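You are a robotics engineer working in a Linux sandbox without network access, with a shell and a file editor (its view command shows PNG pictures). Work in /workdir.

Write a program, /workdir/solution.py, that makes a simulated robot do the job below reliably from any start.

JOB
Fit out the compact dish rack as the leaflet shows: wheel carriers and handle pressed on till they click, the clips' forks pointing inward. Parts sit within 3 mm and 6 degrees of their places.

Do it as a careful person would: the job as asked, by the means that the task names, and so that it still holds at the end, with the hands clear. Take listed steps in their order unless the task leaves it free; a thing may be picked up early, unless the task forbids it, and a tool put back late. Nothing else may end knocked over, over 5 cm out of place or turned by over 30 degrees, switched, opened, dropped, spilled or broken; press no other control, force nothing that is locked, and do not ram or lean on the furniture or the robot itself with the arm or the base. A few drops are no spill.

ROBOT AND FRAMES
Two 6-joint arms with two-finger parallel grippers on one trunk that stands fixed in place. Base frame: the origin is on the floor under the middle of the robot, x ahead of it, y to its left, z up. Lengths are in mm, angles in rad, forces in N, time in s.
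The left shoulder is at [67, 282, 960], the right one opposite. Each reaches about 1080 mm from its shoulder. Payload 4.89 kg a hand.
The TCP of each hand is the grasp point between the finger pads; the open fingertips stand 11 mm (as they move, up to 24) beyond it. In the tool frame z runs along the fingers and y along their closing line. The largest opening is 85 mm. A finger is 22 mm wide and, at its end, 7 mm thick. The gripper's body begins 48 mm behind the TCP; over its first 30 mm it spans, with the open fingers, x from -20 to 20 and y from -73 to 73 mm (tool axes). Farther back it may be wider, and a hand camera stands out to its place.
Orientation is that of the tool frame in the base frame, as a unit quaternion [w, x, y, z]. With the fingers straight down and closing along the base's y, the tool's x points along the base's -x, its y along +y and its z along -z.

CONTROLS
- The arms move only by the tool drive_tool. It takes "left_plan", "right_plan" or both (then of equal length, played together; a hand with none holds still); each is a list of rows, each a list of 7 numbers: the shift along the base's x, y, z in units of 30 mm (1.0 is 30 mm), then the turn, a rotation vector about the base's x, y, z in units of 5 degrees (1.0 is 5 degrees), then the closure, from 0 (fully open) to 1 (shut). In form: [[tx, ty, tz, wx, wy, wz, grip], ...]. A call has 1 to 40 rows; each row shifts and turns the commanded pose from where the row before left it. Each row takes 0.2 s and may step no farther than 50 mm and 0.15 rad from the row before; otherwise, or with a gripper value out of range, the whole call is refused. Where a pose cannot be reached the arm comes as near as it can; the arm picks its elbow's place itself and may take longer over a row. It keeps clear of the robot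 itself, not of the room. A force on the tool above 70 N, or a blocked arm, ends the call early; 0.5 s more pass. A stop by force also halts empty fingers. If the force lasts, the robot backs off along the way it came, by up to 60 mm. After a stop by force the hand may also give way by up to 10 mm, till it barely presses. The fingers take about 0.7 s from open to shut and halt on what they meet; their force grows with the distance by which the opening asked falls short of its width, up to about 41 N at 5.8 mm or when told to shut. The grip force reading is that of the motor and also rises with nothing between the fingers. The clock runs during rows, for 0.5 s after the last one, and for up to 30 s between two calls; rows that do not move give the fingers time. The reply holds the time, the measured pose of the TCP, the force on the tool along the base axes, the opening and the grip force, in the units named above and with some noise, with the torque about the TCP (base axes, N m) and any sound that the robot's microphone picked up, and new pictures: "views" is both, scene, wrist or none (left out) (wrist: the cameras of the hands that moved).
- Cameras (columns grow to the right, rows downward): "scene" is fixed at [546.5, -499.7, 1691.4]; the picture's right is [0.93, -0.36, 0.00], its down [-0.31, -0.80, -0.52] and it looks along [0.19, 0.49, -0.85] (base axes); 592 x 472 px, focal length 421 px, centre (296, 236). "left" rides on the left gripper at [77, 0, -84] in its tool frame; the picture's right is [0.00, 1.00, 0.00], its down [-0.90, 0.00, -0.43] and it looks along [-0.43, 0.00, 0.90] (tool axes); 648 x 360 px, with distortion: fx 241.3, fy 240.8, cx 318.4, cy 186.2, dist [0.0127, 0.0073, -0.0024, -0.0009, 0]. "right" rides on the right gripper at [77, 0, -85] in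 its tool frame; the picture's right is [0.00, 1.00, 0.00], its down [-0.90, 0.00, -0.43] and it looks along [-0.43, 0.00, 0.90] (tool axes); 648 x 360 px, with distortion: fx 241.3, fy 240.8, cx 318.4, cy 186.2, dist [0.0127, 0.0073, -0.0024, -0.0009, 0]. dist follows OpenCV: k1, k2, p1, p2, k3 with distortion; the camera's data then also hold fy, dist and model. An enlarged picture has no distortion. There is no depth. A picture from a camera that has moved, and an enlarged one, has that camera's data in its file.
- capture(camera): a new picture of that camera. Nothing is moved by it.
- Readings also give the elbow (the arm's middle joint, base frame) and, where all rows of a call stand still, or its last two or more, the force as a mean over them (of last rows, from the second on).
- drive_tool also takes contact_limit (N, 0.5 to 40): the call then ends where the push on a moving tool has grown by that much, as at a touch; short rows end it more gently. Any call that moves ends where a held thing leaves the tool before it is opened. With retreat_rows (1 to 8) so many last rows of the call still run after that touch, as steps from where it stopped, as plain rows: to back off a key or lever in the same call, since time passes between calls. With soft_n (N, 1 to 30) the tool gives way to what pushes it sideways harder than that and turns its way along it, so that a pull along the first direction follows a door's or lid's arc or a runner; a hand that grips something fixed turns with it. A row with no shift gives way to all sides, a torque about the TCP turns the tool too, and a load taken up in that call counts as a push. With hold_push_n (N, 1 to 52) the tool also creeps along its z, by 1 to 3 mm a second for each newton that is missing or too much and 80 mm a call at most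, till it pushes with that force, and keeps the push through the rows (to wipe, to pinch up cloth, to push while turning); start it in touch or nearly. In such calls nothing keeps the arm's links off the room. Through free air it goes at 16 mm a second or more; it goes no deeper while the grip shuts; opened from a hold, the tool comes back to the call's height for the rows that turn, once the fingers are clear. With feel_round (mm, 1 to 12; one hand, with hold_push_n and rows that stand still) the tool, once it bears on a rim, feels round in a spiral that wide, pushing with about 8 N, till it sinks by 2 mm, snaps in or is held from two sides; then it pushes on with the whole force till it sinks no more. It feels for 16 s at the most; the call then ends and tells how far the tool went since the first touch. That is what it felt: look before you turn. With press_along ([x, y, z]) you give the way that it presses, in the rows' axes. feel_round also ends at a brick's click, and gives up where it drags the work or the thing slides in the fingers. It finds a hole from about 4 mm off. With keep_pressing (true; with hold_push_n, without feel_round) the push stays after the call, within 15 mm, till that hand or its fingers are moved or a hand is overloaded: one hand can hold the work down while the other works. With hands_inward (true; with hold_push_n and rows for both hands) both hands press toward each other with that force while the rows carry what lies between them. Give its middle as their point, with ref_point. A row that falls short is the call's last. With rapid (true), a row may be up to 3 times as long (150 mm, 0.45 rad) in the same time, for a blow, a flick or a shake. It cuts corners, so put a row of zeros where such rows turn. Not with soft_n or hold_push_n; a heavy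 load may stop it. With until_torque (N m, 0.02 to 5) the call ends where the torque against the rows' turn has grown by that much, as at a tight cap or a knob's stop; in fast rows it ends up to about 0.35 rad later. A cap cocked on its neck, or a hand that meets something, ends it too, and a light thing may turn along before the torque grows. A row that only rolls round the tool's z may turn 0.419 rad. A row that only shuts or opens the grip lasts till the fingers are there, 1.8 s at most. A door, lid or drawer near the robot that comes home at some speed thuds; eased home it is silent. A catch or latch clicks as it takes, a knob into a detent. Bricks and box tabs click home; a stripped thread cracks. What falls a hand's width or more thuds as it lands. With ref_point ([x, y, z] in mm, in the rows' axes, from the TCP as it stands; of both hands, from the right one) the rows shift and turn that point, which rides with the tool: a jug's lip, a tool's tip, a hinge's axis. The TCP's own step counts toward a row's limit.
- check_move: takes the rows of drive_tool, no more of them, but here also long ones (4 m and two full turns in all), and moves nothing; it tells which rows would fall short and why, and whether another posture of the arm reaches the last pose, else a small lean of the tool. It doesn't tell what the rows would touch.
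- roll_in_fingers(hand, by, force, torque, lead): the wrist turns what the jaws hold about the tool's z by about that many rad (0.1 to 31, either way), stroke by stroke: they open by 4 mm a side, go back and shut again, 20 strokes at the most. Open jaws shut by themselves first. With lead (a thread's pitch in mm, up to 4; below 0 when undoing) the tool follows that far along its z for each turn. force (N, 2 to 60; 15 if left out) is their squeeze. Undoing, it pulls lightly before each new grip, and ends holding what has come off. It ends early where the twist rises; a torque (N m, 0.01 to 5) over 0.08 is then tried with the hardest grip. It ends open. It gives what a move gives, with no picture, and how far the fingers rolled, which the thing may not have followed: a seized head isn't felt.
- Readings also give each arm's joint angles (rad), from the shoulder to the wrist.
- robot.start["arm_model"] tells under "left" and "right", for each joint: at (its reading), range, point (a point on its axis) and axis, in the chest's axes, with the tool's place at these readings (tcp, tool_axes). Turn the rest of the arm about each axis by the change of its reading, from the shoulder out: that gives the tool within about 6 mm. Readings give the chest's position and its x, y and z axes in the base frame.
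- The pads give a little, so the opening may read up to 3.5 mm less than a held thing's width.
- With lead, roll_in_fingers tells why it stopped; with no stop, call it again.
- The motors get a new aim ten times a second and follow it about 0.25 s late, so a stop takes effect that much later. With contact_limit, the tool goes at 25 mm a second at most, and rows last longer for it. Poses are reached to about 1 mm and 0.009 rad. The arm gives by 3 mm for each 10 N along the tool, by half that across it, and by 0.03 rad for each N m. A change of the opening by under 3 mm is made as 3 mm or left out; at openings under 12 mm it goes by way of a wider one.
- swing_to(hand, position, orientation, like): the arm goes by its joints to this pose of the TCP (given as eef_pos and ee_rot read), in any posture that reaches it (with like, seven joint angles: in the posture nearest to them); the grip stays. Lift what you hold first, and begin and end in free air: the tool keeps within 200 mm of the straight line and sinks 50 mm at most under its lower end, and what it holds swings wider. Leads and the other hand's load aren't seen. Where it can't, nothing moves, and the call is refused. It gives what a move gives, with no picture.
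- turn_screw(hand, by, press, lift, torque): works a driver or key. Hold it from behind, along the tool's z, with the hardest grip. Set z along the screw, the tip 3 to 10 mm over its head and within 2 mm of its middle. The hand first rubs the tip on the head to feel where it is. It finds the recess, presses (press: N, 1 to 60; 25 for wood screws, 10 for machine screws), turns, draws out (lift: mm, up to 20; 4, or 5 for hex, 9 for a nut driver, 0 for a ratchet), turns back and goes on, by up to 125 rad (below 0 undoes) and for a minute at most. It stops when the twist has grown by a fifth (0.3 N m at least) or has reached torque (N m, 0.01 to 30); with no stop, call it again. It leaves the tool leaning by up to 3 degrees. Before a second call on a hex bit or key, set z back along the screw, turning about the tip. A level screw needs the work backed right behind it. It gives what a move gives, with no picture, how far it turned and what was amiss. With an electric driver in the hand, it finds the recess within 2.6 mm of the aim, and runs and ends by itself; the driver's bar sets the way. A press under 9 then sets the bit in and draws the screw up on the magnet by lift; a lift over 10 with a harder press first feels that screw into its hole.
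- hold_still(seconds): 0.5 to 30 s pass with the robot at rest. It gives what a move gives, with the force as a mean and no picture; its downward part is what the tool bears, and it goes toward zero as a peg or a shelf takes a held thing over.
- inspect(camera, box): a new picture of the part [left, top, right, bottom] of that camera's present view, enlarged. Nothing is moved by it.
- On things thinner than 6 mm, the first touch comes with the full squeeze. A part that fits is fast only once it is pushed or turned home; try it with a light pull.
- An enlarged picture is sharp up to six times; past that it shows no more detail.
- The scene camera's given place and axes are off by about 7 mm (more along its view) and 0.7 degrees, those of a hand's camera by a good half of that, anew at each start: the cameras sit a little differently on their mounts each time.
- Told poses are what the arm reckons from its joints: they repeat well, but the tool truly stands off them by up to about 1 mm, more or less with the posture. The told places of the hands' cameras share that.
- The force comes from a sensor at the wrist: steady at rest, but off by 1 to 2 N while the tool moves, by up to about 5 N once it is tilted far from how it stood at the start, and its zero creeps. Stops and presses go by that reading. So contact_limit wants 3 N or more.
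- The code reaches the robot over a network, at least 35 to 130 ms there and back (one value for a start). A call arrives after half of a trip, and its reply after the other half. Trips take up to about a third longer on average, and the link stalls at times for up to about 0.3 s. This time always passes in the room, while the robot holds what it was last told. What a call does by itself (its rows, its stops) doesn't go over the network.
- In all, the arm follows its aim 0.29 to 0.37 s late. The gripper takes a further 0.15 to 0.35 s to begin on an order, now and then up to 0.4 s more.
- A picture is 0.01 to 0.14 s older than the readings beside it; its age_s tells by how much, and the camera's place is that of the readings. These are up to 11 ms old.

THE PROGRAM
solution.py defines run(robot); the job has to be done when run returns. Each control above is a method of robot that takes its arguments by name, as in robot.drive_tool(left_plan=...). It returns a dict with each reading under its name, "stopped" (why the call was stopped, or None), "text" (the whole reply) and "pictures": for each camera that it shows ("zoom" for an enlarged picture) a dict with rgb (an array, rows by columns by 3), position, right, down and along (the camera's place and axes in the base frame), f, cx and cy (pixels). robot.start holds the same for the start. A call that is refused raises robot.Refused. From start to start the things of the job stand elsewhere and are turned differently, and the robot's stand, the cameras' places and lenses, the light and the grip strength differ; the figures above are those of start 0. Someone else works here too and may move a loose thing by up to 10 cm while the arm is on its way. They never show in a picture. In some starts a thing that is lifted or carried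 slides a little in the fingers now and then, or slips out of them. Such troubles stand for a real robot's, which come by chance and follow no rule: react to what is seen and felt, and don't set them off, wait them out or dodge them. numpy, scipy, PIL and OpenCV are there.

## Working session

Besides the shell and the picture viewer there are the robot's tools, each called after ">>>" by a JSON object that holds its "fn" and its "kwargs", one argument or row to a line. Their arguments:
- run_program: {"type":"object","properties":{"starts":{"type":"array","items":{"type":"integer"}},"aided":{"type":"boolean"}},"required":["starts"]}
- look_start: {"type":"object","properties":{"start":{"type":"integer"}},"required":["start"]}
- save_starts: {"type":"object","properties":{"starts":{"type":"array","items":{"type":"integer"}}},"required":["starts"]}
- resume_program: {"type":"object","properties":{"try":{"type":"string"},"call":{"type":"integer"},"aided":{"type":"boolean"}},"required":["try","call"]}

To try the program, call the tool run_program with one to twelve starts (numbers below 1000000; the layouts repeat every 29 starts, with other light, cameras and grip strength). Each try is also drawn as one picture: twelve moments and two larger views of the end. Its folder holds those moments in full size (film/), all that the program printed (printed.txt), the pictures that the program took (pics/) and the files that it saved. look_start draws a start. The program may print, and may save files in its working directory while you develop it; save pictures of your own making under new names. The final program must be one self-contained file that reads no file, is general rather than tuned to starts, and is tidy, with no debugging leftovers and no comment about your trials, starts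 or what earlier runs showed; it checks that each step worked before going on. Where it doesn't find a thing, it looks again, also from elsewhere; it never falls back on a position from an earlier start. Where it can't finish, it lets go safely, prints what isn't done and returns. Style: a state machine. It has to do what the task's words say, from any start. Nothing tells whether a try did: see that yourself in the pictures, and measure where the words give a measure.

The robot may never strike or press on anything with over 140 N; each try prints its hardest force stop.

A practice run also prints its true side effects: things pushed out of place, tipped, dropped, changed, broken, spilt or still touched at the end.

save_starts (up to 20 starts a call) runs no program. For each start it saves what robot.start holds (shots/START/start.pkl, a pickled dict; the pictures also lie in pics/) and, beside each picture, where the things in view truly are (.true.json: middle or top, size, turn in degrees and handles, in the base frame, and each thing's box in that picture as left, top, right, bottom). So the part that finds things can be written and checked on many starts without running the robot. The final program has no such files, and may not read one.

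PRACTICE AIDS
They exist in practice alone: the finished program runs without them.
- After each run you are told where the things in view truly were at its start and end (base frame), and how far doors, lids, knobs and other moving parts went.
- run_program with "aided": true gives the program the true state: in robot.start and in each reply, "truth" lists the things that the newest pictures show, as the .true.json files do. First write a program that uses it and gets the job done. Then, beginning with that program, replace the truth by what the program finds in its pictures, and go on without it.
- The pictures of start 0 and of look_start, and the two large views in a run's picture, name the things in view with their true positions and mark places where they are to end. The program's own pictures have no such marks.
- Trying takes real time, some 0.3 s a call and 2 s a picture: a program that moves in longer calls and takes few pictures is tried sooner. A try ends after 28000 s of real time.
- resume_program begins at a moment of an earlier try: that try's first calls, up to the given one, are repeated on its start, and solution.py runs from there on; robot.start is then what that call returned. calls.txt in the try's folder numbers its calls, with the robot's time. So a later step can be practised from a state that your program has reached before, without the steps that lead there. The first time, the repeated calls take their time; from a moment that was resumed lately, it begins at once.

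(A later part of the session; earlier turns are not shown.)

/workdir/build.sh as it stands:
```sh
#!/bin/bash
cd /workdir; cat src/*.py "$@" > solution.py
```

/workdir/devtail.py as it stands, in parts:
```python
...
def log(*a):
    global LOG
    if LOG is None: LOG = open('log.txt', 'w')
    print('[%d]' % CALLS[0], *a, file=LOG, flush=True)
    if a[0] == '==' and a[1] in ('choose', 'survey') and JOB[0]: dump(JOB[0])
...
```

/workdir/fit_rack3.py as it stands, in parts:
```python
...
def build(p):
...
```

```bash
cd /workdir
grep -v "==" runs/013_start0/log.txt | cut -c1-170 | head -120
```

```text
[24] calibrated left [773.81  43.5  741.5 ] 0.7805917651360343 [ 1.28  2.26 11.83]
[24] calibrated right [774.26  45.54 742.13] 0.8306981602930826 [-3.32 -0.24 -9.91]
[24] stock {} [('tine', 0, 1005.0, 211.0, 0.79), ('tine', 0, 954.0, 326.0, 0.79), ('tine', 0, 881.0, 378.0, 0.78), ('divi', 0, 885.0, -191.0, 0.77), ('clip', 0, 1092.0, -
[24] MOVE wheel carrier right r0(747,-225) > S0 w36 tilt 0/0 cost 0.7
[26]     look#0 wheel carrier shift [ 0.85 -0.11 -0.25] rot [ 0.   -0.07 -0.14] support 0.94 n 200
[28]     down off [-0.06  0.2  -0.58] 0.3deg F [ 0.3 -0.1  0.1] w 46.4  
[29]     shut off [-0.06  0.2  -0.38] 0.3deg F [0.3 0.3 0.4] w 36.0  
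[32]     look#1 wheel carrier shift [-0.65  0.17 -0.33] rot [-0.85  0.62 -0.2 ] support 0.83 n 106
[33]     look#2 rack shift [ 0.34  0.51 -0.59] rot [ 0.09 -0.04 -0.09] support 0.79 n 553
[34]     above off [ 0.04 -0.16  0.07] 0.3deg F [ 0.   0.2 -0.1] w 36.0  
[35]     in off [ 0.44 -0.46  4.77] 0.1deg F [-0.8 -2.1 12.6] w 36.0  
[36]     pressed off [ 0.74 -0.06  0.67] 0.2deg F [-3.5 -3.3 25. ] w 36.0  snap
[39]     look#3 wheel carrier shift [-0.16  0.15  0.47] rot [ 0.25 -0.24  0.1 ] support 0.92 n 107
[39] MOVE wheel carrier right r1(693,-331) > r0(770,-274) w36 tilt 60/30 cost 7.3
[42]     look#4 wheel carrier shift [-0.14 -0.36 -0.84] rot [ 0.   -0.01  0.01] support 0.96 n 184
[46]     down off [ 0.13 -0.05  0.13] 0.3deg F [-1.6  3.9 -1.9] w 46.4  
[47]     shut off [-0.17 -0.05 -0.07] 0.3deg F [-1.7  3.4 -1.2] w 36.0  
[50]     look#5 wheel carrier shift [-0.09  0.27 -0.65] rot [ 0.43 -0.47 -0.05] support 0.94 n 145
[54]     set off [-0.01 -0.   -0.9 ] 0.3deg F [0.4 1.2 0.2] w 36.0 stopped in row 2 (right hand): the force on the tool changed by as much as was asked; the commanded pos
[56] MOVE wheel carrier right r0(769,-274) > S1 w36 tilt 0/0 cost 0.7
[59]     look#6 wheel carrier shift [-0.12  0.04 -0.5 ] rot [ 0.03 -0.07  0.1 ] support 0.93 n 200
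[61]     down off [ 0.75  0.01 -0.07] 0.2deg F [ 0.4  0.1 -0.4] w 46.1  
[62]     shut off [0.75 0.01 0.03] 0.2deg F [ 0.5  0.4 -0.4] w 36.0  
[65]     look#7 wheel carrier shift [0.52 1.01 0.16] rot [ 1.49 -0.37 -0.29] support 0.94 n 133
[66]     look#8 rack shift [ 1.7   0.81 -0.75] rot [-0.03 -0.02 -0.01] support 0.85 n 399
[68]     above off [0.21 0.38 0.09] 0.2deg F [-0.5 -0.2 -0.9] w 36.0  
[69]     in off [ 0.11 -0.32  5.89] 0.2deg F [-0.5 -0.5  0.1] w 36.0 stopped in row 2 (right hand): the force on the tool changed by as much as was asked; the commanded p
[70]     pressed off [ 0.21 -0.32  0.99] 0.1deg F [-5.  -2.7 19.1] w 36.0  snap
[73]     look#9 wheel carrier shift [ 0.26 -0.01  0.93] rot [0.02 0.35 0.18] support 0.89 n 193
[73] MOVE wheel carrier left r1(645,-238) > r1(670,518) w30 tilt 0/0 cost 11.7
[76]     look#10 wheel carrier shift [-0.08 -0.96 -0.4 ] rot [0.01 0.01 0.12] support 0.87 n 158
[79]     down off [-0.21  0.1   0.47] 0.1deg F [0.  0.6 0. ] w 40.0  
[80]     shut off [-0.21  0.1   0.67] 0.1deg F [0.1 0.3 0.1] w 29.9  
[83]     look#11 wheel carrier shift [-1.1  -0.41 -0.49] rot [ 0.13  0.31 -0.12] support 0.99 n 101
[85]     set off [-0.25 -0.26 -1.35] 0.3deg F [ 0.1  0.1 -0.2] w 29.9 stopped in row 2 (left hand): the force on the tool changed by as much as was asked; the commanded p
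[87] MOVE wheel carrier left r1(669,517) > r0(638,-248) w36 tilt 60/30 cost 8.3
[90]     look#12 wheel carrier shift [-0.61 -0.48 -0.99] rot [-0.   -0.01  0.1 ] support 0.97 n 188
[94]     down off [-0.46  0.16 -0.13] 0.3deg F [ 2.  -0.1  0.2] w 46.4  
[95]     shut off [-0.46  0.26 -0.03] 0.3deg F [1.8 0.  0.6] w 36.0  
[99]     look#13 wheel carrier shift [-0.21 -0.97 -1.55] rot [-0.88 -0.53  0.06] support 0.95 n 153
[102]     set off [ 0.53  0.68 -1.87] 0.1deg F [1.4 0.2 1.5] w 36.0  
[104] MOVE wheel carrier left r0(638,-247) > S2 w36 tilt 0/0 cost 1.7
[107]     look#14 wheel carrier shift [ 0.08 -0.11 -0.98] rot [-0.   -0.08 -0.07] support 0.94 n 194
[109]     down off [ 0.23 -0.47  0.02] 0.3deg F [-0.1  0.3 -0.4] w 46.1  
[110]     shut off [0.43 0.13 0.12] 0.4deg F [-0.2  0.1 -0.6] w 36.0  
[113]     look#15 wheel carrier shift [-0.7   0.2  -0.88] rot [0.63 0.61 0.28] support 0.85 n 121
[114]     look#16 rack shift [ 0.06  0.55 -1.4 ] rot [-0.19 -0.02 -0.02] support 0.73 n 581
[117]     above off [ 0.94  0.05 -0.86] 0.2deg F [ 0.4  0.3 -1. ] w 36.0  
[118]     in off [ 0.64 -0.25  4.34] 0.3deg F [ 0.6  0.2 -1.1] w 36.0 stopped in row 2 (left hand): the force on the tool changed by as much as was asked; the commanded p
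[119]     pressed off [ 0.94 -0.55  0.74] 0.5deg F [-6.   1.1 24.8] w 36.0  snap
[122]     look#17 wheel carrier shift [ 0.36 -0.05  0.86] rot [ 0.61 -0.16 -0.13] support 0.92 n 155
[122] MOVE wheel carrier right r1(988,-50) > r1(683,-371) w36 tilt 15/15 cost 14.1
[126]     look#18 wheel carrier shift [0.29 0.4  0.06] rot [0.01 0.03 0.03] support 0.82 n 136
[128]     down off [-0.42 -0.17 -0.17] 0.2deg F [ 0.   0.2 -0.1] w 46.4  
[129]     shut off [-0.42 -0.07  0.03] 0.2deg F [-0.1  0.2 -0.1] w 36.0  
[132]     look#19 wheel carrier shift [-0.19  0.15 -0.17] rot [ 0.19 -0.03 -0.52] support 0.73 n 75
[133]     set off [ 0.59  0.33 -0.98] 0.3deg F [-0.5 -0.8  0.8] w 36.0 stopped in row 2 (right hand): the force on the tool changed by as much as was asked; the commanded
[135] MOVE wheel carrier right r1(684,-371) > r0(638,-244) w36 tilt 60/30 cost 8.3
[138]     look#20 wheel carrier shift [-0.3   1.92 -0.68] rot [-0.02 -0.01  0.52] support 0.96 n 186
[141]     down off [-0.03  0.37  0.06] 0.2deg F [-2.6 -5.1 -0.4] w 46.1  
[142]     shut off [-0.03  0.27  0.16] 0.4deg F [-2.8 -5.1 -0.5] w 36.0  
[145]     look#21 wheel carrier shift [-0.74 -0.02 -2.49] rot [ 0.21 -0.36 -0.32] support 0.94 n 155
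[149]     set off [-0.13  0.09 -1.02] 0.4deg F [-0.2  0.6 -0.6] w 36.0 stopped in row 2 (right hand): the force on the tool changed by as much as was asked; the commanded
[151] MOVE wheel carrier left r0(637,-244) > S3 w36 tilt 0/0 cost 1.7
[155]     look#22 wheel carrier shift [-0.42 -1.04 -1.05] rot [-0.   -0.08  0.4 ] support 0.92 n 195
[160]     down off [ 0.08 -0.03  0.59] 0.4deg F [-0.6  0.  -0.7] w 46.4  
[161]     shut off [ 0.08 -0.03  0.69] 0.4deg F [-0.6 -0.2 -0.9] w 36.0  
[164]     look#23 wheel carrier shift [-0.3   0.45 -1.17] rot [0.45 0.37 0.29] support 0.81 n 123
[165]     look#24 rack shift [ 0.13  0.51 -1.48] rot [-0.09 -0.07 -0.08] support 0.74 n 559
[168]     above off [0.31 0.04 0.37] 0.3deg F [-0.4  0.  -1. ] w 36.0  
[169]     in off [0.51 0.44 4.37] 0.3deg F [-3.8  0.7 10.3] w 36.0  
[170]     pressed off [ 0.51  0.24 -0.13] 0.4deg F [-4.7  0.1 25. ] w 36.0  snap
[173]     look#25 wheel carrier shift [-0.07 -0.22  0.57] rot [ 0.66 -0.1   0.05] support 0.92 n 140
[173] MOVE tine row left r0(780,367) > S0 w12 tilt 0/0 cost 0.3
[176]     look#26 tine row shift [ 0.53  0.25 -0.35] rot [-0.02 -0.02 -0.02] support 0.89 n 170
[181]     down off [ 0.26  0.43 -0.61] 0.4deg F [-0.5  0.  -1. ] w 22.4  
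[182]     shut off [ 0.16  0.43 -0.61] 0.5deg F [-0.4  0.2 -0.7] w 12.1  
[185]     look#27 tine row shift [ 0.8  -0.2  -1.68] rot [-0.13  0.24  0.1 ] support 0.91 n 124
[186]     look#28 rack shift [ 0.63 -1.11 -1.43] rot [0.08 0.05 0.05] support 0.70 n 2038
[189]     above off [ 0.38  0.15 -0.65] 0.5deg F [-0.4  0.1 -1. ] w 12.1  
[190]     in off [0.28 0.15 8.35] 0.4deg F [ 0.1  1.5 -1.3] w 12.1 stopped in row 1 (left hand): the force on the tool changed by as much as was asked; the commanded pose
[191]     felt off [ 0.08  2.55 -0.85] 1.7deg F [ 7.3 -1.7  7.9] w 12.4  
[194]     look#29 tine row shift [-0.11  1.66 -0.76] rot [-0.22 -0.09  0.61] support 0.88 n 172
[194] MOVE tine row left r0(702,396) > S1 w12 tilt 0/0 cost 0.3
[197]     look#30 tine row shift [ 0.44  0.48 -0.3 ] rot [-0.01 -0.02 -0.03] support 0.88 n 175
[200]     down off [-0.07  0.29  0.22] 0.2deg F [-0.4  0.1 -0.7] w 22.4  
[201]     shut off [0.03 0.19 0.22] 0.3deg F [-0.3 -0.5 -0.7] w 12.1  
[204]     look#31 tine row shift [-0.14 -0.25 -1.33] rot [-0.03  0.48  0.03] support 0.95 n 121
[205]     look#32 rack shift [ 0.18 -0.42 -1.08] rot [-0.05  0.05  0.28] support 0.76 n 1977
[206]     above off [-0.32 -0.45  0.07] 0.3deg F [-0.6  0.1 -0.9] w 12.1  
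[207]     in off [0.18 0.05 0.07] 0.4deg F [ 0.   1.  -0.5] w 12.1 stopped in row 2 (left hand): the force on the tool changed by as much as was asked; the commanded pose
[210]     look#33 tine row shift [-0.07  0.52 -1.17] rot [-0.02  0.06 -0.03] support 0.90 n 171
[210] MOVE tine row left r0(881,377) > S2 w12 tilt 0/0 cost 0.3
[213]     look#34 tine row shift [ 0.73 -0.86 -0.43] rot [ 0.    0.02 -0.06] support 0.92 n 180
[217]     down off [-0.29  0.17  0.53] 0.3deg F [-0.2  0.  -0.7] w 22.4  
[218]     shut off [-0.19  0.17  0.63] 0.3deg F [-0.3  0.1 -0.3] w 12.1  
[221]     look#35 tine row shift [-0.67 -0.3  -0.91] rot [-0.07  0.4   0.17] support 0.91 n 123
[222]     look#36 rack shift [ 0.36  0.07 -1.24] rot [-0.14  0.01  0.17] support 0.67 n 1929
[224]     above off [ 0.2  -0.1   0.28] 0.3deg F [-0.4  0.5 -0.8] w 12.1  
[225]     in off [ 0.2   0.4  -0.02] 0.3deg F [ 0.9  0.4 -0.4] w 12.1 stopped in row 2 (left hand): the force on the tool changed by as much as was asked; the commanded p
[228]     look#37 tine row shift [-0.68  0.13 -0.82] rot [0.05 0.06 0.18] support 0.94 n 177
[228] MOVE tine row left r0(953,326) > S3 w12 tilt 0/0 cost 1.1
[231]     look#38 tine row shift [ 0.7  -0.89 -0.47] rot [ 0.01  0.01 -0.03] support 0.98 n 179
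[236]     down off [-0.39 -0.11  0.52] 0.2deg F [-0.4  0.2 -0.9] w 21.9  
[237]     shut off [-0.49 -0.11  0.52] 0.2deg F [-0.4  0.3 -0.5] w 12.1  
[240]     look#39 tine row shift [-1.43 -0.65 -1.  ] rot [-0.29  0.62 -0.01] support 0.88 n 123
[241]     look#40 rack shift [ 0.15 -0.1  -1.15] rot [-0.12  0.06  0.17] support 0.68 n 1579
[244]     above off [-0.25  0.59 -0.34] 0.1deg F [-0.3  0.2 -0.9] w 12.1  
[245]     in off [0.05 0.69 0.76] 0.1deg F [-0.7 -0.3  0.4] w 12.1 stopped in row 2 (left hand): the force on the tool changed by as much as was asked; the commanded pose
[248]     look#41 tine row shift [-0.28  0.43 -0.98] rot [0.07 0.02 0.03] support 0.95 n 178
[248] MOVE tine row left r0(1005,210) > S4 w32 tilt 15/15 cost 2.7
[251]     look#42 tine row shift [ 0.64 -0.73 -1.3 ] rot [-0.03  0.01 -0.04] support 0.99 n 285
[254]     down off [0.18 0.42 2.61] 0.1deg F [-0.4  0.8  4.2] w 40.0  
[255]     shut off [-0.12  0.12  0.11] 0.2deg F [ 0.5 -0.1  0.7] w 32.0  
[258]     look#43 tine row shift [-0.01 -2.03 -0.18] rot [-0.47  0.09  0.01] support 0.94 n 226
[259]     look#44 rack shift [-0.02 -0.45 -1.71] rot [0.05 0.09 0.17] support 0.69 n 1549
[260]     above off [ 0.05  0.39 -0.37] 0.3deg F [-0.4  0.3  0.1] w 32.0  
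[261]     in off [ 0.55 -0.01  0.13] 0.3deg F [-0.2  0.5 -0.6] w 32.0 stopped in row 2 (left hand): the force on the tool changed by as much as was asked; the commanded p
[264]     look#45 tine row shift [0.95 3.41 0.36] rot [ 1.13 -0.88  0.93] support 0.29 n 188
[288]   fitted tine row 4 [ 0.6   0.74 -0.28] 0.3 0.86 631
```

View /workdir/runs/013_start0/film.png

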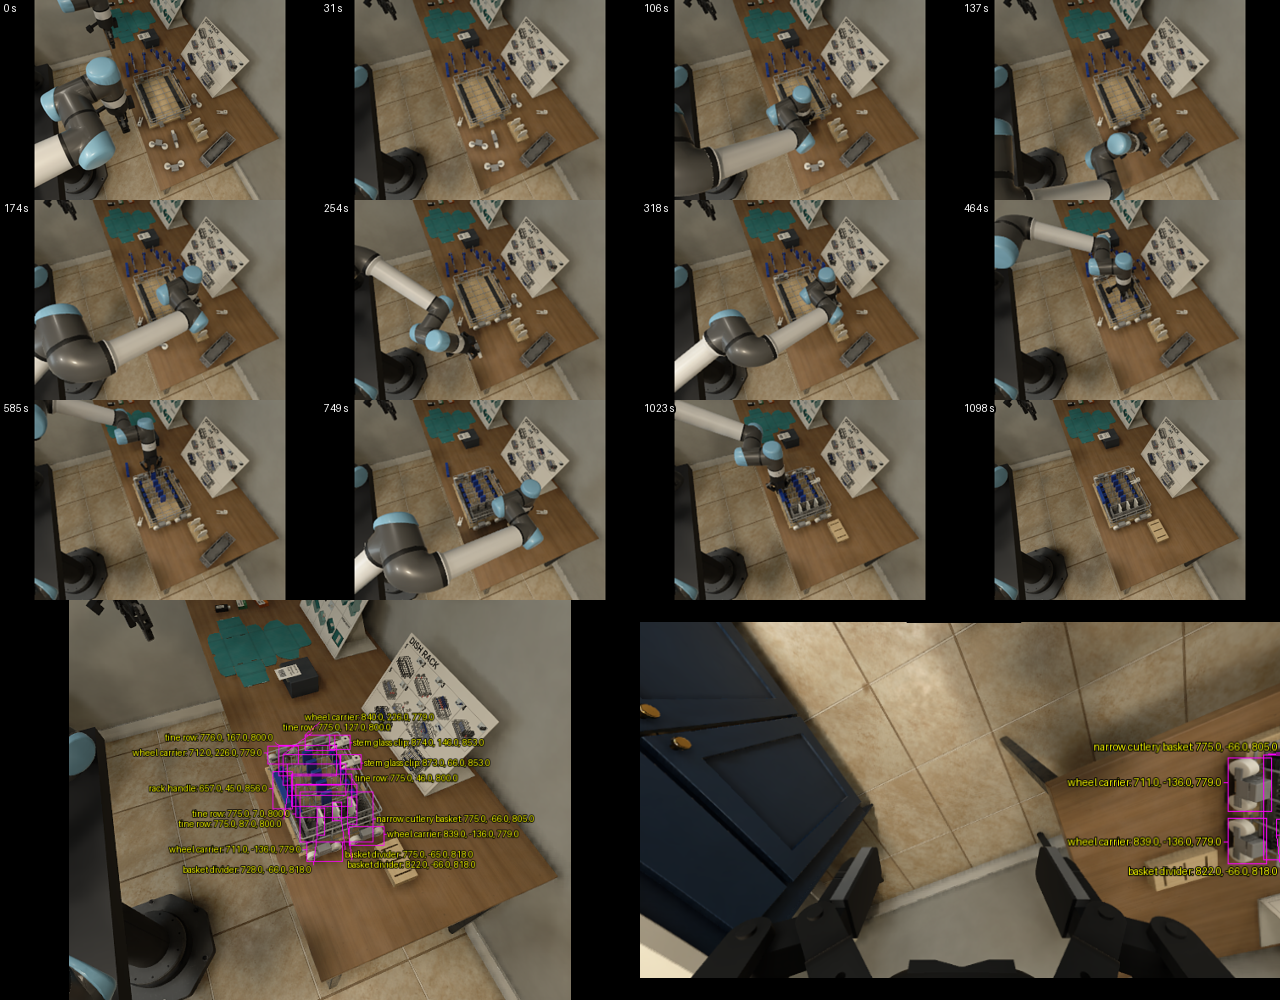

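```bash
cd /workdir; ls runs | tail -5; wc -l src/*.py devtail.py; grep -v "==" runs/013_start0/log.txt | tail -n +120 | cut -c1-200 | head -220
```

```text
012_start6
012_start7
012_start8
012_start9
013_start0
  146 src/a_geometry.py
  141 src/c_shapes.py
  119 src/c_u_kinds.py
  251 src/d_view.py
  127 src/e_find.py
  133 src/f_arm.py
  157 src/g_scene.py
  182 src/h_plan.py
  309 src/i_job.py
   57 devtail.py
 1622 total
[288]   fitted tine row 4 [ 0.6   0.74 -0.28] 0.3 0.86 631
[288]   fitted tine row 3 [-0.15  0.52  0.15] 0.5 0.84 655
[288]   fitted tine row 2 [-0.3   0.83  0.08] 0.3 0.8 802
[288]   fitted wheel carrier 0 [ 0.07 -0.54 -0.27] 0.2 0.8 246
[288]   fitted tine row 1 [0.11 0.68 0.03] 0.3 0.82 822
[288]   fitted wheel carrier 1 [ 0.28 -0.89  0.04] 0.3 0.77 367
[288]   fitted wheel carrier 3 [ 0.35  0.72 -0.15] 0.5 0.79 349
[288]   fitted wheel carrier 2 [0.07 0.9  0.24] 0.6 0.77 299
[288]   fitted tine row 0 [ 0.06  1.14 -0.15] 0.3 0.79 806
[288] stock {} [('divi', 0, 884.0, -192.0, 0.79), ('divi', 0, 883.0, -232.0, 0.77), ('divi', 0, 883.0, -271.0, 0.74), ('clip', 0, 1091.0, -187.0, 0.73), ('bask', 0, 918.0, -365.0, 0.72), ('clip', 0, 5
[288] MOVE basket right r0(918,-364) > S0 w3 tilt 0/0 cost 0.3
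[290]     look#46 basket shift [ 0.1   0.26 -0.16] rot [-0.    0.01  0.44] support 0.74 n 324
[293]     down off [-0.01 -0.   -0.35] 0.3deg F [-0.4 -0.5  0.2] w 14.8  
[294]     shut off [-0.01 -0.   -0.25] 0.3deg F [-0.7 -0.4 -0.3] w 2.7  
[297]     look#47 basket shift [ 0.08 -0.3   0.14] rot [-0.03  0.35  0.29] support 0.83 n 132
[298]     look#48 rack shift [ 0.54  0.95 -0.18] rot [ 0.02 -0.17  0.29] support 0.69 n 1118
[299]     above off [-0.02 -0.16  0.5 ] 0.3deg F [-0.5 -0.6 -0.8] w 2.7  
[300]     in off [ 0.78  0.04 14.7 ] 0.3deg F [-0.5  0.   0.1] w 2.7 stopped in row 1 (right hand): the force on the tool changed by as much as was asked; the commanded pose now lies on the row's line
[301]     felt off [-3.92 -0.96  0.7 ] 0.7deg F [-0.6 -0.1  1.8] w 2.7 stopped in row 3 (right hand): it sank and bears again, or is held from two sides; the commanded pose is now the measured one 
[304]     look#49 basket shift [-0.72 -1.27  1.68] rot [-0.23  0.45  0.15] support 0.95 n 204
[304] MOVE divider right r0(883,-232) > S0 w6 tilt 1/0 cost 0.4
[307]     look#50 divider shift [0.61 1.37 0.13] rot [0.96 0.21 0.06] support 0.98 n 51
[310]     down off [-0.14 -0.08  0.65] 0.1deg F [-0.6  0.   0.1] w 18.0  
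[311]     shut off [-0.14 -0.08  0.65] 0.1deg F [-0.7 -0.2  0.5] w 6.0  
[314]     look#51 divider shift [-0.54 -0.79 -0.51] rot [-0.77  0.66  0.29] support 0.64 n 45
[315]     look#52 basket shift [-2.08  0.43  1.03] rot [0.03 0.02 0.19] support 0.69 n 357
[316]     above off [-0.26 -0.47  0.25] 0.2deg F [-0.1 -0.4  0. ] w 6.0  
[317]     in off [ 1.14 -0.37  6.55] 0.1deg F [ 0.4 -0.1 -0.5] w 6.0 stopped in row 3 (right hand): the force on the tool changed by as much as was asked; the commanded pose now lies on the row's line
[318]     pressed off [ 1.24 -0.07 -1.15] 0.2deg F [-0.9  0.7  9.2] w 6.0  
[321]     look#53 divider shift [ 0.92 -0.1   0.22] rot [ 0.07 -0.34 -0.45] support 0.97 n 38
[321] MOVE divider right r0(883,-192) > S1 w6 tilt 1/0 cost 0.4
[324]     look#54 divider shift [0.42 1.29 0.1 ] rot [ 0.89  0.18 -0.46] support 0.98 n 51
[327]     down off [-0.24  0.23 -0.76] 0.3deg F [-0.1  0.1  0.6] w 18.0  
[328]     shut off [-0.24  0.23 -0.66] 0.3deg F [-0.1  0.2  0.6] w 6.0  
[331]     look#55 divider shift [-0.46 -1.02 -0.46] rot [-0.91  0.35  0.19] support 0.89 n 36
[332]     look#56 basket shift [-1.72 -0.06  1.88] rot [-0.07  0.01  0.04] support 0.72 n 394
[335]     above off [0.21 0.73 0.24] 0.3deg F [-0.2 -0.1 -0.4] w 6.0  
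[336]     in off [ 0.01  0.83 68.84] 0.3deg F [-0.3 -0.3  0.5] w 6.0 stopped in row 1 (right hand): the force on the tool changed by as much as was asked; the commanded pose now lies on the row's line
[337]     felt off [-0.39  0.63 -1.76] 0.8deg F [-0.5 -0.2  1.4] w 6.0 stopped in row 3 (right hand): it sank and bears again, or is held from two sides; the commanded pose is now the measured one 
[340]     look#57 divider shift [ 0.1   1.05 -0.66] rot [-0.51 -0.22 -0.43] support 0.97 n 38
[340] MOVE divider right r0(882,-270) > S2 w6 tilt 2/0 cost 0.4
[343]     look#58 divider shift [1.   0.98 0.09] rot [-0.32  0.29  0.44] support 0.99 n 41
[346]     down off [ 0.18 -0.25  0.24] 0.2deg F [-0.4 -0.5  0.4] w 18.0  
[347]     shut off [ 0.18 -0.25  0.34] 0.2deg F [-0.2 -0.8  0.4] w 6.0  
[350]     look#59 divider shift [-0.74 -0.21 -0.35] rot [-0.22  0.83  0.28] support 0.67 n 40
[351]     look#60 basket shift [-2.05 -0.18  1.46] rot [-0.03 -0.01  0.12] support 0.65 n 333
[354]     above off [-0.19  0.39  0.34] 0.4deg F [ 0.1 -0.3 -0.1] w 6.0  
[355]     in off [ 0.01  0.59 -1.26] 0.3deg F [-0.5 -0.1  0.8] w 6.0  
[358]     look#61 divider shift [ 0.02  0.47 -0.2 ] rot [-0.22 -0.2  -0.54] support 0.99 n 38
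[358] MOVE clip left r0(598,-70) > S1 w20 tilt 15/15 cost 4.2
[361]     look#62 clip shift [-0.3  -1.63 -0.5 ] rot [-0.02 -0.01 -0.37] support 0.97 n 136
[364]     down off [0.34 0.07 0.06] 0.3deg F [0.2 0.2 0. ] w 29.9  
[365]     shut off [ 0.34 -0.03  0.16] 0.3deg F [ 0.   0.5 -0.4] w 20.1  
[368]     look#63 clip shift [-0.7   0.24 -1.43] rot [ 0.64  0.51 -0.31] support 0.90 n 92
[369]     look#64 rack shift [ 0.01 -1.59 -0.22] rot [-0.07 -0.03  0.02] support 0.61 n 527
[371]     above off [ 0.32 -0.08  0.01] 0.1deg F [-0.2  0.1 -1.3] w 20.1  
[372]     in off [ 0.42  0.42 14.41] 0.3deg F [ 0.3 -0.6 -1.7] w 20.1 stopped in row 1 (left hand): the force on the tool changed by as much as was asked; the commanded pose now lies on the row's line
[373]     felt off [2.12 1.22 1.51] 0.6deg F [-0.5  0.  -1.4] w 20.1 stopped in row 3 (left hand): it sank and bears again, or is held from two sides; the commanded pose is now the measured one 
[374]     pressed off [2.12 1.42 1.41] 0.6deg F [-2.6 -1.6 10.9] w 20.1  
[377]     look#65 clip shift [1.31 1.38 0.91] rot [ 0.95 -1.28  0.06] support 1.00 n 101
[377] MOVE clip right r0(1090,-187) > r0(977,-300) w0 tilt 40/40 cost 11.5
[381]     look#66 clip shift [1.03 3.76 0.05] rot [ 0.   -0.01 -0.23] support 1.00 n 92
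[384]     touch off [ 0.47  0.14 -0.81] 0.2deg F [-0.5  2.5  0.4] w 0.0 stopped in row 3 (right hand): the force on the tool changed by as much as was asked; the commanded pose now lies on the row's l
[385]     dragged off [ 2.5   0.16 -7.21] 0.8deg F [3.6 6.8 9.1] w 0.0  
[411]   fitted tine row 4 [ 0.55  0.77 -0.43] 0.3 0.84 620
[411]   fitted tine row 3 [-0.12  0.51 -0.08] 0.4 0.82 656
[411]   fitted tine row 2 [-0.29  0.75  0.03] 0.3 0.81 794
[411]   fitted wheel carrier 0 [-0.2  -0.52 -0.17] 0.1 0.87 218
[411]   fitted tine row 1 [0.01 0.61 0.22] 0.3 0.81 811
[411]   fitted wheel carrier 1 [ 0.05 -1.06  0.36] 0.2 0.85 298
[411]   fitted wheel carrier 3 [ 0.5   0.6  -0.37] 0.6 0.77 336
[411]   fitted wheel carrier 2 [ 0.16  0.71 -0.21] 0.2 0.77 296
[411]   fitted tine row 0 [-0.11  0.9   0.24] 0.4 0.79 719
[411]   fitted divider 1 [ 0.1  -0.12  0.65] 0.6 0.94 76
[411]   fitted divider 0 [ 1.1  -0.41  0.13] 0.6 0.95 131
[411]   fitted divider 2 [-0.69 -0.39  0.6 ] 0.5 0.99 82
[411]   fitted basket 0 [-0.81 -0.9   1.99] 0.4 0.82 1328
[411]   fitted clip 1 [0.18 0.64 2.33] 0.7 0.94 221
[411] stock {} [('clip', 0, 1015.0, -263.0, 0.64), ('hand', 0, 646.0, 340.0, 0.58)]
[411] MOVE clip right r0(1014,-263) > S0 w20 tilt 30/30 cost 5.1
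[413]     look#67 clip shift [-0.33  0.17 -0.27] rot [ 0.01  0.02 -0.21] support 0.96 n 94
[415]     down off [-0.06 -0.36  0.11] 0.3deg F [ 0.  -0.9  0.1] w 30.4  
[416]     shut off [-0.06 -0.36  0.21] 0.3deg F [-0.3 -1.1  0.6] w 20.1  
[419]     look#68 clip shift [ 0.3  -0.39 -1.05] rot [-0.18  1.71 -0.03] support 0.78 n 67
[420]     look#69 rack shift [ 1.19  0.65 -0.44] rot [ 0.14  0.06 -0.15] support 0.75 n 1147
[423]     above off [0.34 0.58 0.04] 0.5deg F [-0.4  0.4 -0.1] w 20.1  
[424]     in off [-0.26  1.08  2.04] 0.4deg F [-3.9  0.2  4.2] w 20.1  
[425]     pressed off [-0.26  1.08  2.04] 0.4deg F [-4.  -0.1  9.7] w 20.1  
[428]     look#70 clip shift [0.46 0.9  1.9 ] rot [ 0.31 -0.62 -0.57] support 1.00 n 74
[428] MOVE handle left r0(646,340) > S0 w18 tilt 0/0 cost 1.8
[431]     look#71 handle shift [ 1.75  0.92 -0.17] rot [-0.   0.  -0.5] support 0.94 n 98
[435]     down off [-0.21 -0.12 -0.17] 0.2deg F [-0.6 -0.1 -1. ] w 28.1  
[436]     shut off [-0.21 -0.12 -0.07] 0.1deg F [-0.6 -0.2 -0.7] w 18.0  
[440]     look#72 handle shift [ 0.07 -2.17 -2.06] rot [-0.32 -0.01  0.01] support 0.97 n 55
[441]     look#73 rack shift [ 0.21 -0.8  -1.26] rot [ 0.06  0.04 -0.16] support 0.70 n 885
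[442]     above off [-0.46 -0.14 -0.08] 0.3deg F [-0.8  0.1 -1. ] w 18.0  
[443]     in off [ 0.74 -0.14  0.52] 0.3deg F [ 1.2 -0.1  2.7] w 18.0  
[444]     pressed off [ 0.94 -0.04 -0.88] 0.4deg F [-3.7  4.8 25.8] w 18.0  snap
[447]     look#74 handle shift [ 0.73 -2.48 -1.55] rot [0.24 0.13 0.05] support 0.89 n 98
[471]   fitted tine row 4 [ 0.54  0.7  -0.16] 0.4 0.86 623
[471]   fitted tine row 3 [-0.27  0.54  0.37] 0.5 0.83 648
[471]   fitted tine row 2 [-0.44  0.85  0.33] 0.3 0.79 780
[471]   fitted wheel carrier 0 [-0.07 -0.55 -0.17] 0.1 0.86 212
[471]   fitted tine row 1 [-0.06  0.72  0.4 ] 0.3 0.82 810
[471]   fitted wheel carrier 1 [ 0.13 -1.07  0.32] 0.2 0.87 292
[471]   fitted wheel carrier 3 [ 0.44  0.54 -0.35] 0.5 0.79 337
[471]   fitted wheel carrier 2 [0.12 0.81 0.1 ] 0.5 0.74 296
[471]   fitted tine row 0 [-0.19  0.96  0.3 ] 0.3 0.81 710
[471]   fitted divider 1 [ 0.14 -0.24  0.94] 0.7 0.95 75
[471]   fitted divider 0 [ 1.13 -0.37  0.19] 0.5 0.92 133
[471]   fitted divider 2 [-0.58 -0.83  0.83] 0.3 0.96 87
[471]   fitted basket 0 [-0.63 -0.92  1.74] 0.5 0.84 1322
[471]   fitted clip 1 [0.4  0.74 1.92] 0.8 0.93 224
[471]   fitted clip 0 [0.29 0.85 2.15] 0.6 0.9 353
[471]   fitted handle 0 [0.49 0.58 0.44] 0.2 0.76 336
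[471] stock {} []
[473] real time 1691 cpu 101 robot time 1091.3 1097.8
```

```bash
cd /workdir; cat src/i_job.py
```

```text
# ---------------------------------------------------------------- the job

# Where the hands look from: ahead, outward, height, yaw outward and tilt forward.
OUTLOOKS = ((680, 370, 1090, 0, 0), (930, 420, 1090, -90, 15), (880, 100, 1075, 0, 12),
            (690, 60, 1060, 0, 0), (770, 60, 1040, 80, 0))
OTHER_OUTLOOKS = ((0, 0, 0, 0, 0), (-40, 50, 10, -25, 5), (-15, -50, 20, 25, -5))
WIDE_BOX, FINGER_BOX = (81, 0, 567, 270), (130, 144, 518, 360)
RACK_SPREAD = (4, 4, 1.5, 0.001, 0.001, 0.02)
NEAR_SPREAD = (1.5, 1.5, 1.0, 0.003, 0.003, 0.005)
HELD_SPREAD = (2.0, 0.5, 2.0, 0.012, 0.06, 0.02)
FITTED_SPREAD = (2, 2, 2, 0.03, 0.03, 0.03)
MOST_MISHAPS, MOST_MOVES = 14, 70


class Job:
    """Each state is a method that returns the next state. A Mishap leads to recover."""

    def __init__(self, robot):
        self.arms = [Arm(robot, side) for side in ("left", "right")]
        self.scene = Scene()
        self.move = self.held = None
        self.surveys = self.vain_surveys = self.mishaps = self.moves = self.tries = 0
        self.checked = False

    def run(self):
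        state = self.survey
        while state:
            log("==", state.__name__)  #DEV
            try:
                state = state()
            except Mishap as mishap:
                print("Trouble:", mishap)
                self.mishaps += 1
                state = None if state == self.finish else self.recover if self.mishaps < 2 * MOST_MISHAPS else self.finish
        self.report()

    # ---- moving about

    def travel(self, arm, goal):
        """Takes the hand to the goal with what it holds, after the other hand has made way."""
        for other in self.arms:
            if other is not arm and gap(other.pose, other.parked)[0] > 20:
                self.drive(other, other.parked)
        self.drive(arm, goal)

    def drive(self, arm, goal):
        holding = self.held is not None and arm is self.move.arm
        width = round(arm.width)
        points = hand_points(width, width)
        if holding:
            points = np.concatenate([points, apply(self.held, self.move.part.kind.points)])
        arm.aim = arm.pose
        stopped = arm.follow(route(arm, Obstacles(self.scene, self.move.part if holding else None), goal, points))
        if stopped or gap(arm.pose, goal)[0] > 5:
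            raise Mishap("the %s hand didn't get where it should: %s" % (arm.side, stopped))

    def hover_over(self, tool):
        """A pose above the move's tool pose, and the widest opening that has room there."""
        arm, obstacles = self.move.arm, Obstacles(self.scene, self.move.part)
        for opening, rise in itertools.product((FULL_OPENING, 60.0), (HOVER, HOVER + 25, HOVER + 50)):
            if np.isfinite(hand_costs(arm, obstacles, shifted(tool, (rise - 12) * Z)[None], hand_points(opening, opening), 12)):
                return shifted(tool, rise * Z), opening
        return shifted(tool, HOVER * Z), self.move.grasp.opening

    def lift(self):
        arm = self.move.arm
        arm.aim = arm.pose
        rises = [shifted(arm.pose, rise * Z) for rise in (HOVER, 45, 30, 15)]
        if arm.follow([rises[np.argmax(arm.joints_for(rises)[0][:, 2] > 0.1)]], step=20):
            raise Mishap("the %s hand was stopped as it rose" % arm.side)

    def grips(self):
        width = self.move.grasp.width
        return max(width - 5, 0.4 * width) < self.move.arm.width < width + 4

    # ---- looking

    def sweep(self, arm):
        """Pictures of the table from one hand, and one of its fingers."""
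        views, outward = [], -arm.inward
        arm.set_opening(FULL_OPENING)
        for x, y, z, yaw, tilt in np.add(OUTLOOKS, OTHER_OUTLOOKS[self.vain_surveys % len(OTHER_OUTLOOKS)]):
            self.travel(arm, frame(turn(Y, -tilt) @ turn(Z, yaw * outward) @ DOWN, (x, 20 + y * outward, z)))
            views.append(arm.snap(WIDE_BOX))
            if len(views) == 1 and self.scene.rack is None:
                arm.finger_view = arm.snap(FINGER_BOX)
        return views

    def calibrate(self, sweeps):
        """Finds the rack, and by it and the fingers how each camera sits on its hand."""
        for arm, views in sweeps.items():
            calibrate(views, arm.finger_view)
        rough = self.scene.find_rack(Survey(sum(sweeps.values(), []), self.scene.table))
        if rough is None:
            return False
        racks = []
        for arm, views in sweeps.items():
            rack = fit_pose(views, Body(RACK, rough), [], RACK_SPREAD, 8)[0]
            for _ in range(3):
                rack, fit = calibrate(views, arm.finger_view, rack)
            log("calibrated", arm.side, rack[:3, 3], fit.support, (inverse(arm.told_mount) @ views[0].mount)[:3, 3])  #DEV
            arm.mount = views[0].mount
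            racks.append(rack)
        rack = np.mean(racks, axis=0)
        self.scene.rack = frame(turn(Z, np.degrees(np.arctan2(rack[1, 0], rack[0, 0]))), rack[:3, 3])
        self.scene.table = rack[2, 3]
        return True

    def look_closely(self, arm, body, spread, search, without=None, around=None, margin=25.0, **options):
        """Takes a picture of a body, or of the points around, and fits the body to it."""
        points = apply(body.pose, corners_of(body.solids)) if around is None else around
        view = arm.look_at(points, margin)
        scenery = [other for other in self.scene.bodies(without, near=points.mean(axis=0)) if not np.array_equal(other.pose, body.pose)]
        if self.held is not None and body.solids is not self.move.part.kind.solids:
            scenery.append(Body(self.move.part.kind.solids, view.tool @ self.held))
        pose, fit = fit_pose([view], body, scenery, spread, search, **options)
        show(view, body, pose, fit, scenery)  #DEV
        return pose, fit

    # ---- states

    def survey(self):
        sweeps = {arm: self.sweep(arm) for arm in self.arms}
        if self.scene.rack is None and not self.calibrate(sweeps):
            self.vain_surveys += 1
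            return self.survey if self.vain_surveys < len(OTHER_OUTLOOKS) else self.finish
        for views in sweeps.values():
            rack = fit_pose(views, Body(RACK, self.scene.rack), [p.body for p in self.scene.parts if p.seat is not None], NEAR_SPREAD, 4)[0]
            for view in views:
                view.tool = self.scene.rack @ inverse(rack) @ view.tool
        survey = Survey(sum(sweeps.values(), []), self.scene.table)
        self.scene.check_fitted(survey)
        self.scene.take_stock(survey)
        log("stock", self.scene.missing(), [(p.kind.name[:4], p.kind.rest_of(p.pose), *p.pose[:2, 3].round(), round(p.score, 2)) for p in self.scene.loose()])  #DEV
        self.checked = True
        return self.choose

    def choose(self):
        kind = next((kind for kind in LEAFLET_ORDER if self.scene.empty_seats(kind)), None)
        if kind is None:
            return self.finish if self.checked else self.survey
        if self.mishaps >= MOST_MISHAPS or self.moves >= MOST_MOVES:
            return self.finish
        parts = self.scene.loose(kind)
        self.move = next_move(self.scene, self.arms, kind) if parts else None
        if self.move is None:
            drags = filter(None, (next_drag(self.scene, self.arms, part) for part in parts))
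            self.move = min(drags, key=lambda move: move.cost, default=None)
        if self.move is None:
            self.vain_surveys += 1
            return self.survey if self.vain_surveys <= len(OTHER_OUTLOOKS) else self.finish
        self.moves, self.tries, self.checked = self.moves + 1, 0, False
        log_move(self.move)  #DEV
        return self.approach

    def approach(self):
        """Measures the part from just above it."""
        _, part, arm, grasp, _, _ = self.move
        hover, opening = self.hover_over(part.pose @ grasp.tool)
        arm.set_opening(opening)
        self.travel(arm, hover)
        pose, fit = self.look_closely(arm, part.body, LEANING_SPREAD if part.propped else LOOSE_SPREAD, 10, part)
        if fit.support < 0.5:
            raise Mishap("the %s isn't where it was seen" % part.kind.name)
        moved, part.pose = gap(pose, part.pose), pose
        if moved[0] > 4 or moved[1] > 4:
            return self.choose
        return self.grasp if grasp.width else self.drag

    def grasp(self):
        _, part, arm, grasp, _, _ = self.move
        tool = part.pose @ grasp.tool
        arm.set_opening(grasp.opening)
        arm.settle(shifted(tool, (arm.pose[2, 3] - tool[2, 3]) * Z))
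        arm.follow([tool], contact_limit=6)
        log_arm(arm, "down", tool)  #DEV
        if arm.pose[2, 3] - tool[2, 3] > 3.5:
            arm.snags.append(tool)
            raise Mishap("the fingers met something above the " + part.kind.name)
        arm.set_opening(0)
        log_arm(arm, "shut", tool)  #DEV
        if not self.grips():
            arm.snags.append(tool)
            raise Mishap("the fingers missed the " + part.kind.name)
        self.held = inverse(arm.pose) @ part.pose
        self.lift()
        return self.carry

    def drag(self):
        _, part, arm, grasp, goal, _ = self.move
        tool = part.pose @ grasp.tool
        arm.set_opening(0)
        arm.settle(shifted(tool, (arm.pose[2, 3] - tool[2, 3]) * Z))
        arm.follow([shifted(tool, -4 * Z)], contact_limit=4)
        log_arm(arm, "touch", tool)  #DEV
        if abs(arm.pose[2, 3] - tool[2, 3]) > 3.5:
            arm.snags.append(tool)
            raise Mishap("the fingertips didn't find the top of the " + part.kind.name)
        shift = (goal[:3, 3] - part.pose[:3, 3]) * (1, 1, 0)
        arm.follow([shifted(arm.aim, shift)], step=8, hold_push_n=5, press_along=[0, 0, -1])
        log_arm(arm, "dragged", shifted(tool, shift))  #DEV
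        self.lift()
        return self.survey

    def carry(self):
        _, part, arm, _, goal, seat = self.move
        if self.grips():
            self.travel(arm, shifted(goal, (HOVER / 2 if seat is None else part.kind.engage + GAP) * Z) @ inverse(self.held))
        if not self.grips():
            raise Mishap("the %s slipped out" % part.kind.name)
        return self.sight

    def sight(self):
        """Measures how the part sits in the fingers and, over a seat, where that seat is."""
        _, part, arm, _, goal, seat = self.move
        kind, tool = part.kind, arm.pose
        pose, fit = self.look_closely(arm, Body(kind.solids, tool @ self.held), HELD_SPREAD, 8, part, axes=tool[:3, :3], centre=tool[:3, 3])
        if fit.support > 0.4:
            self.held = inverse(tool) @ pose
        if seat is None:
            return self.set_down
        host = self.scene.host_of(kind)
        self.host_pose, fit = self.look_closely(arm, host, NEAR_SPREAD, 4, part, around=apply(goal, kind.corners), margin=45.0)
        return self.insert

    def set_down(self):
        _, part, arm, _, goal, _ = self.move
        tool = goal @ inverse(self.held)
        arm.settle(shifted(tool, HOVER / 2 * Z))
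        arm.follow([shifted(tool, -3 * Z)], contact_limit=4)
        log_arm(arm, "set", tool)  #DEV
        if arm.pose[2, 3] - tool[2, 3] > 5:
            raise Mishap("something is in the way of setting down the " + part.kind.name)
        part.pose, part.propped = part.kind.settled(arm.pose @ self.held, self.scene.table), False
        return self.release

    def insert(self):
        _, part, arm, _, goal, seat = self.move
        kind = part.kind
        self.seen_goal = self.host_pose @ inverse(self.scene.host_of(kind).pose) @ goal
        tool = self.seen_goal @ inverse(self.held)
        arm.settle(shifted(tool, (kind.engage + 4) * Z))
        log_arm(arm, "above", shifted(tool, (kind.engage + 4) * Z))  #DEV
        arm.heard.clear()
        arm.follow([shifted(tool, -2 * Z)], contact_limit=kind.touch)
        log_arm(arm, "in", tool)  #DEV
        if arm.pose[2, 3] - tool[2, 3] > kind.engage / 2:
            arm.follow([], rest=3, hold_push_n=kind.touch + 6, press_along=[0, 0, -1], feel_round=5)
            log_arm(arm, "felt", tool)  #DEV
        for force in (25, 38, 50) if kind.clicks else (10,):
            if arm.pose[2, 3] - tool[2, 3] < kind.engage / 2 and "snap" not in arm.heard and (kind.clicks or arm.pose[2, 3] - tool[2, 3] > 1.5):
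                arm.follow([], rest=6, hold_push_n=force, press_along=[0, 0, -1])
                arm.aim = arm.pose
                log_arm(arm, "pressed", tool)  #DEV
        if "snap" in arm.heard if kind.clicks else arm.pose[2, 3] - tool[2, 3] < 3:
            part.pose, part.seat = goal, seat
            return self.release
        self.tries += 1
        if self.tries == 3:
            arm.snags.append(tool)
            raise Mishap("the %s doesn't go home" % kind.name)
        arm.aim = arm.pose
        arm.follow([shifted(arm.pose, (tool[2, 3] + kind.engage + GAP - arm.pose[2, 3]) * Z)], step=15)
        return self.carry

    def release(self):
        _, part, arm, grasp, _, seat = self.move
        self.held = None
        arm.set_opening(grasp.opening)
        self.lift()
        return self.choose if seat is None else self.verify

    def verify(self):
        _, part, arm, _, _, _ = self.move
        pose, fit = self.look_closely(arm, Body(part.kind.solids, self.seen_goal), FITTED_SPREAD, 8, part)
        shift, angle = gap(pose, self.seen_goal)
        if fit.support < 0.4 or shift > 2.5 or angle > 4:
            raise Mishap("the %s doesn't seem to sit right" % part.kind.name)
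        self.vain_surveys = 0
        return self.choose

    def recover(self):
        """Puts back what the hand still holds; otherwise looks at everything anew."""
        if self.move is None:
            return self.survey
        _, part, arm, grasp, goal, _ = self.move
        if self.held is not None and self.grips() and goal is not part.pose:
            self.move = self.move._replace(goal=part.pose, seat=None)
            self.lift()
            return self.carry
        self.held = None
        arm.set_opening(max(grasp.opening, arm.opening))
        self.lift()
        self.move = None
        return self.survey

    def finish(self):
        for arm in self.arms:
            self.drive(arm, arm.parked)

    def report(self):
        undone = ["%d x %s" % (len(self.scene.empty_seats(kind)), kind.name) for kind in LEAFLET_ORDER if self.scene.empty_seats(kind)]
        print("Not fitted: " + ", ".join(undone) if undone else "The rack is fitted out.")


def run(robot):
    Job(robot).run()
```

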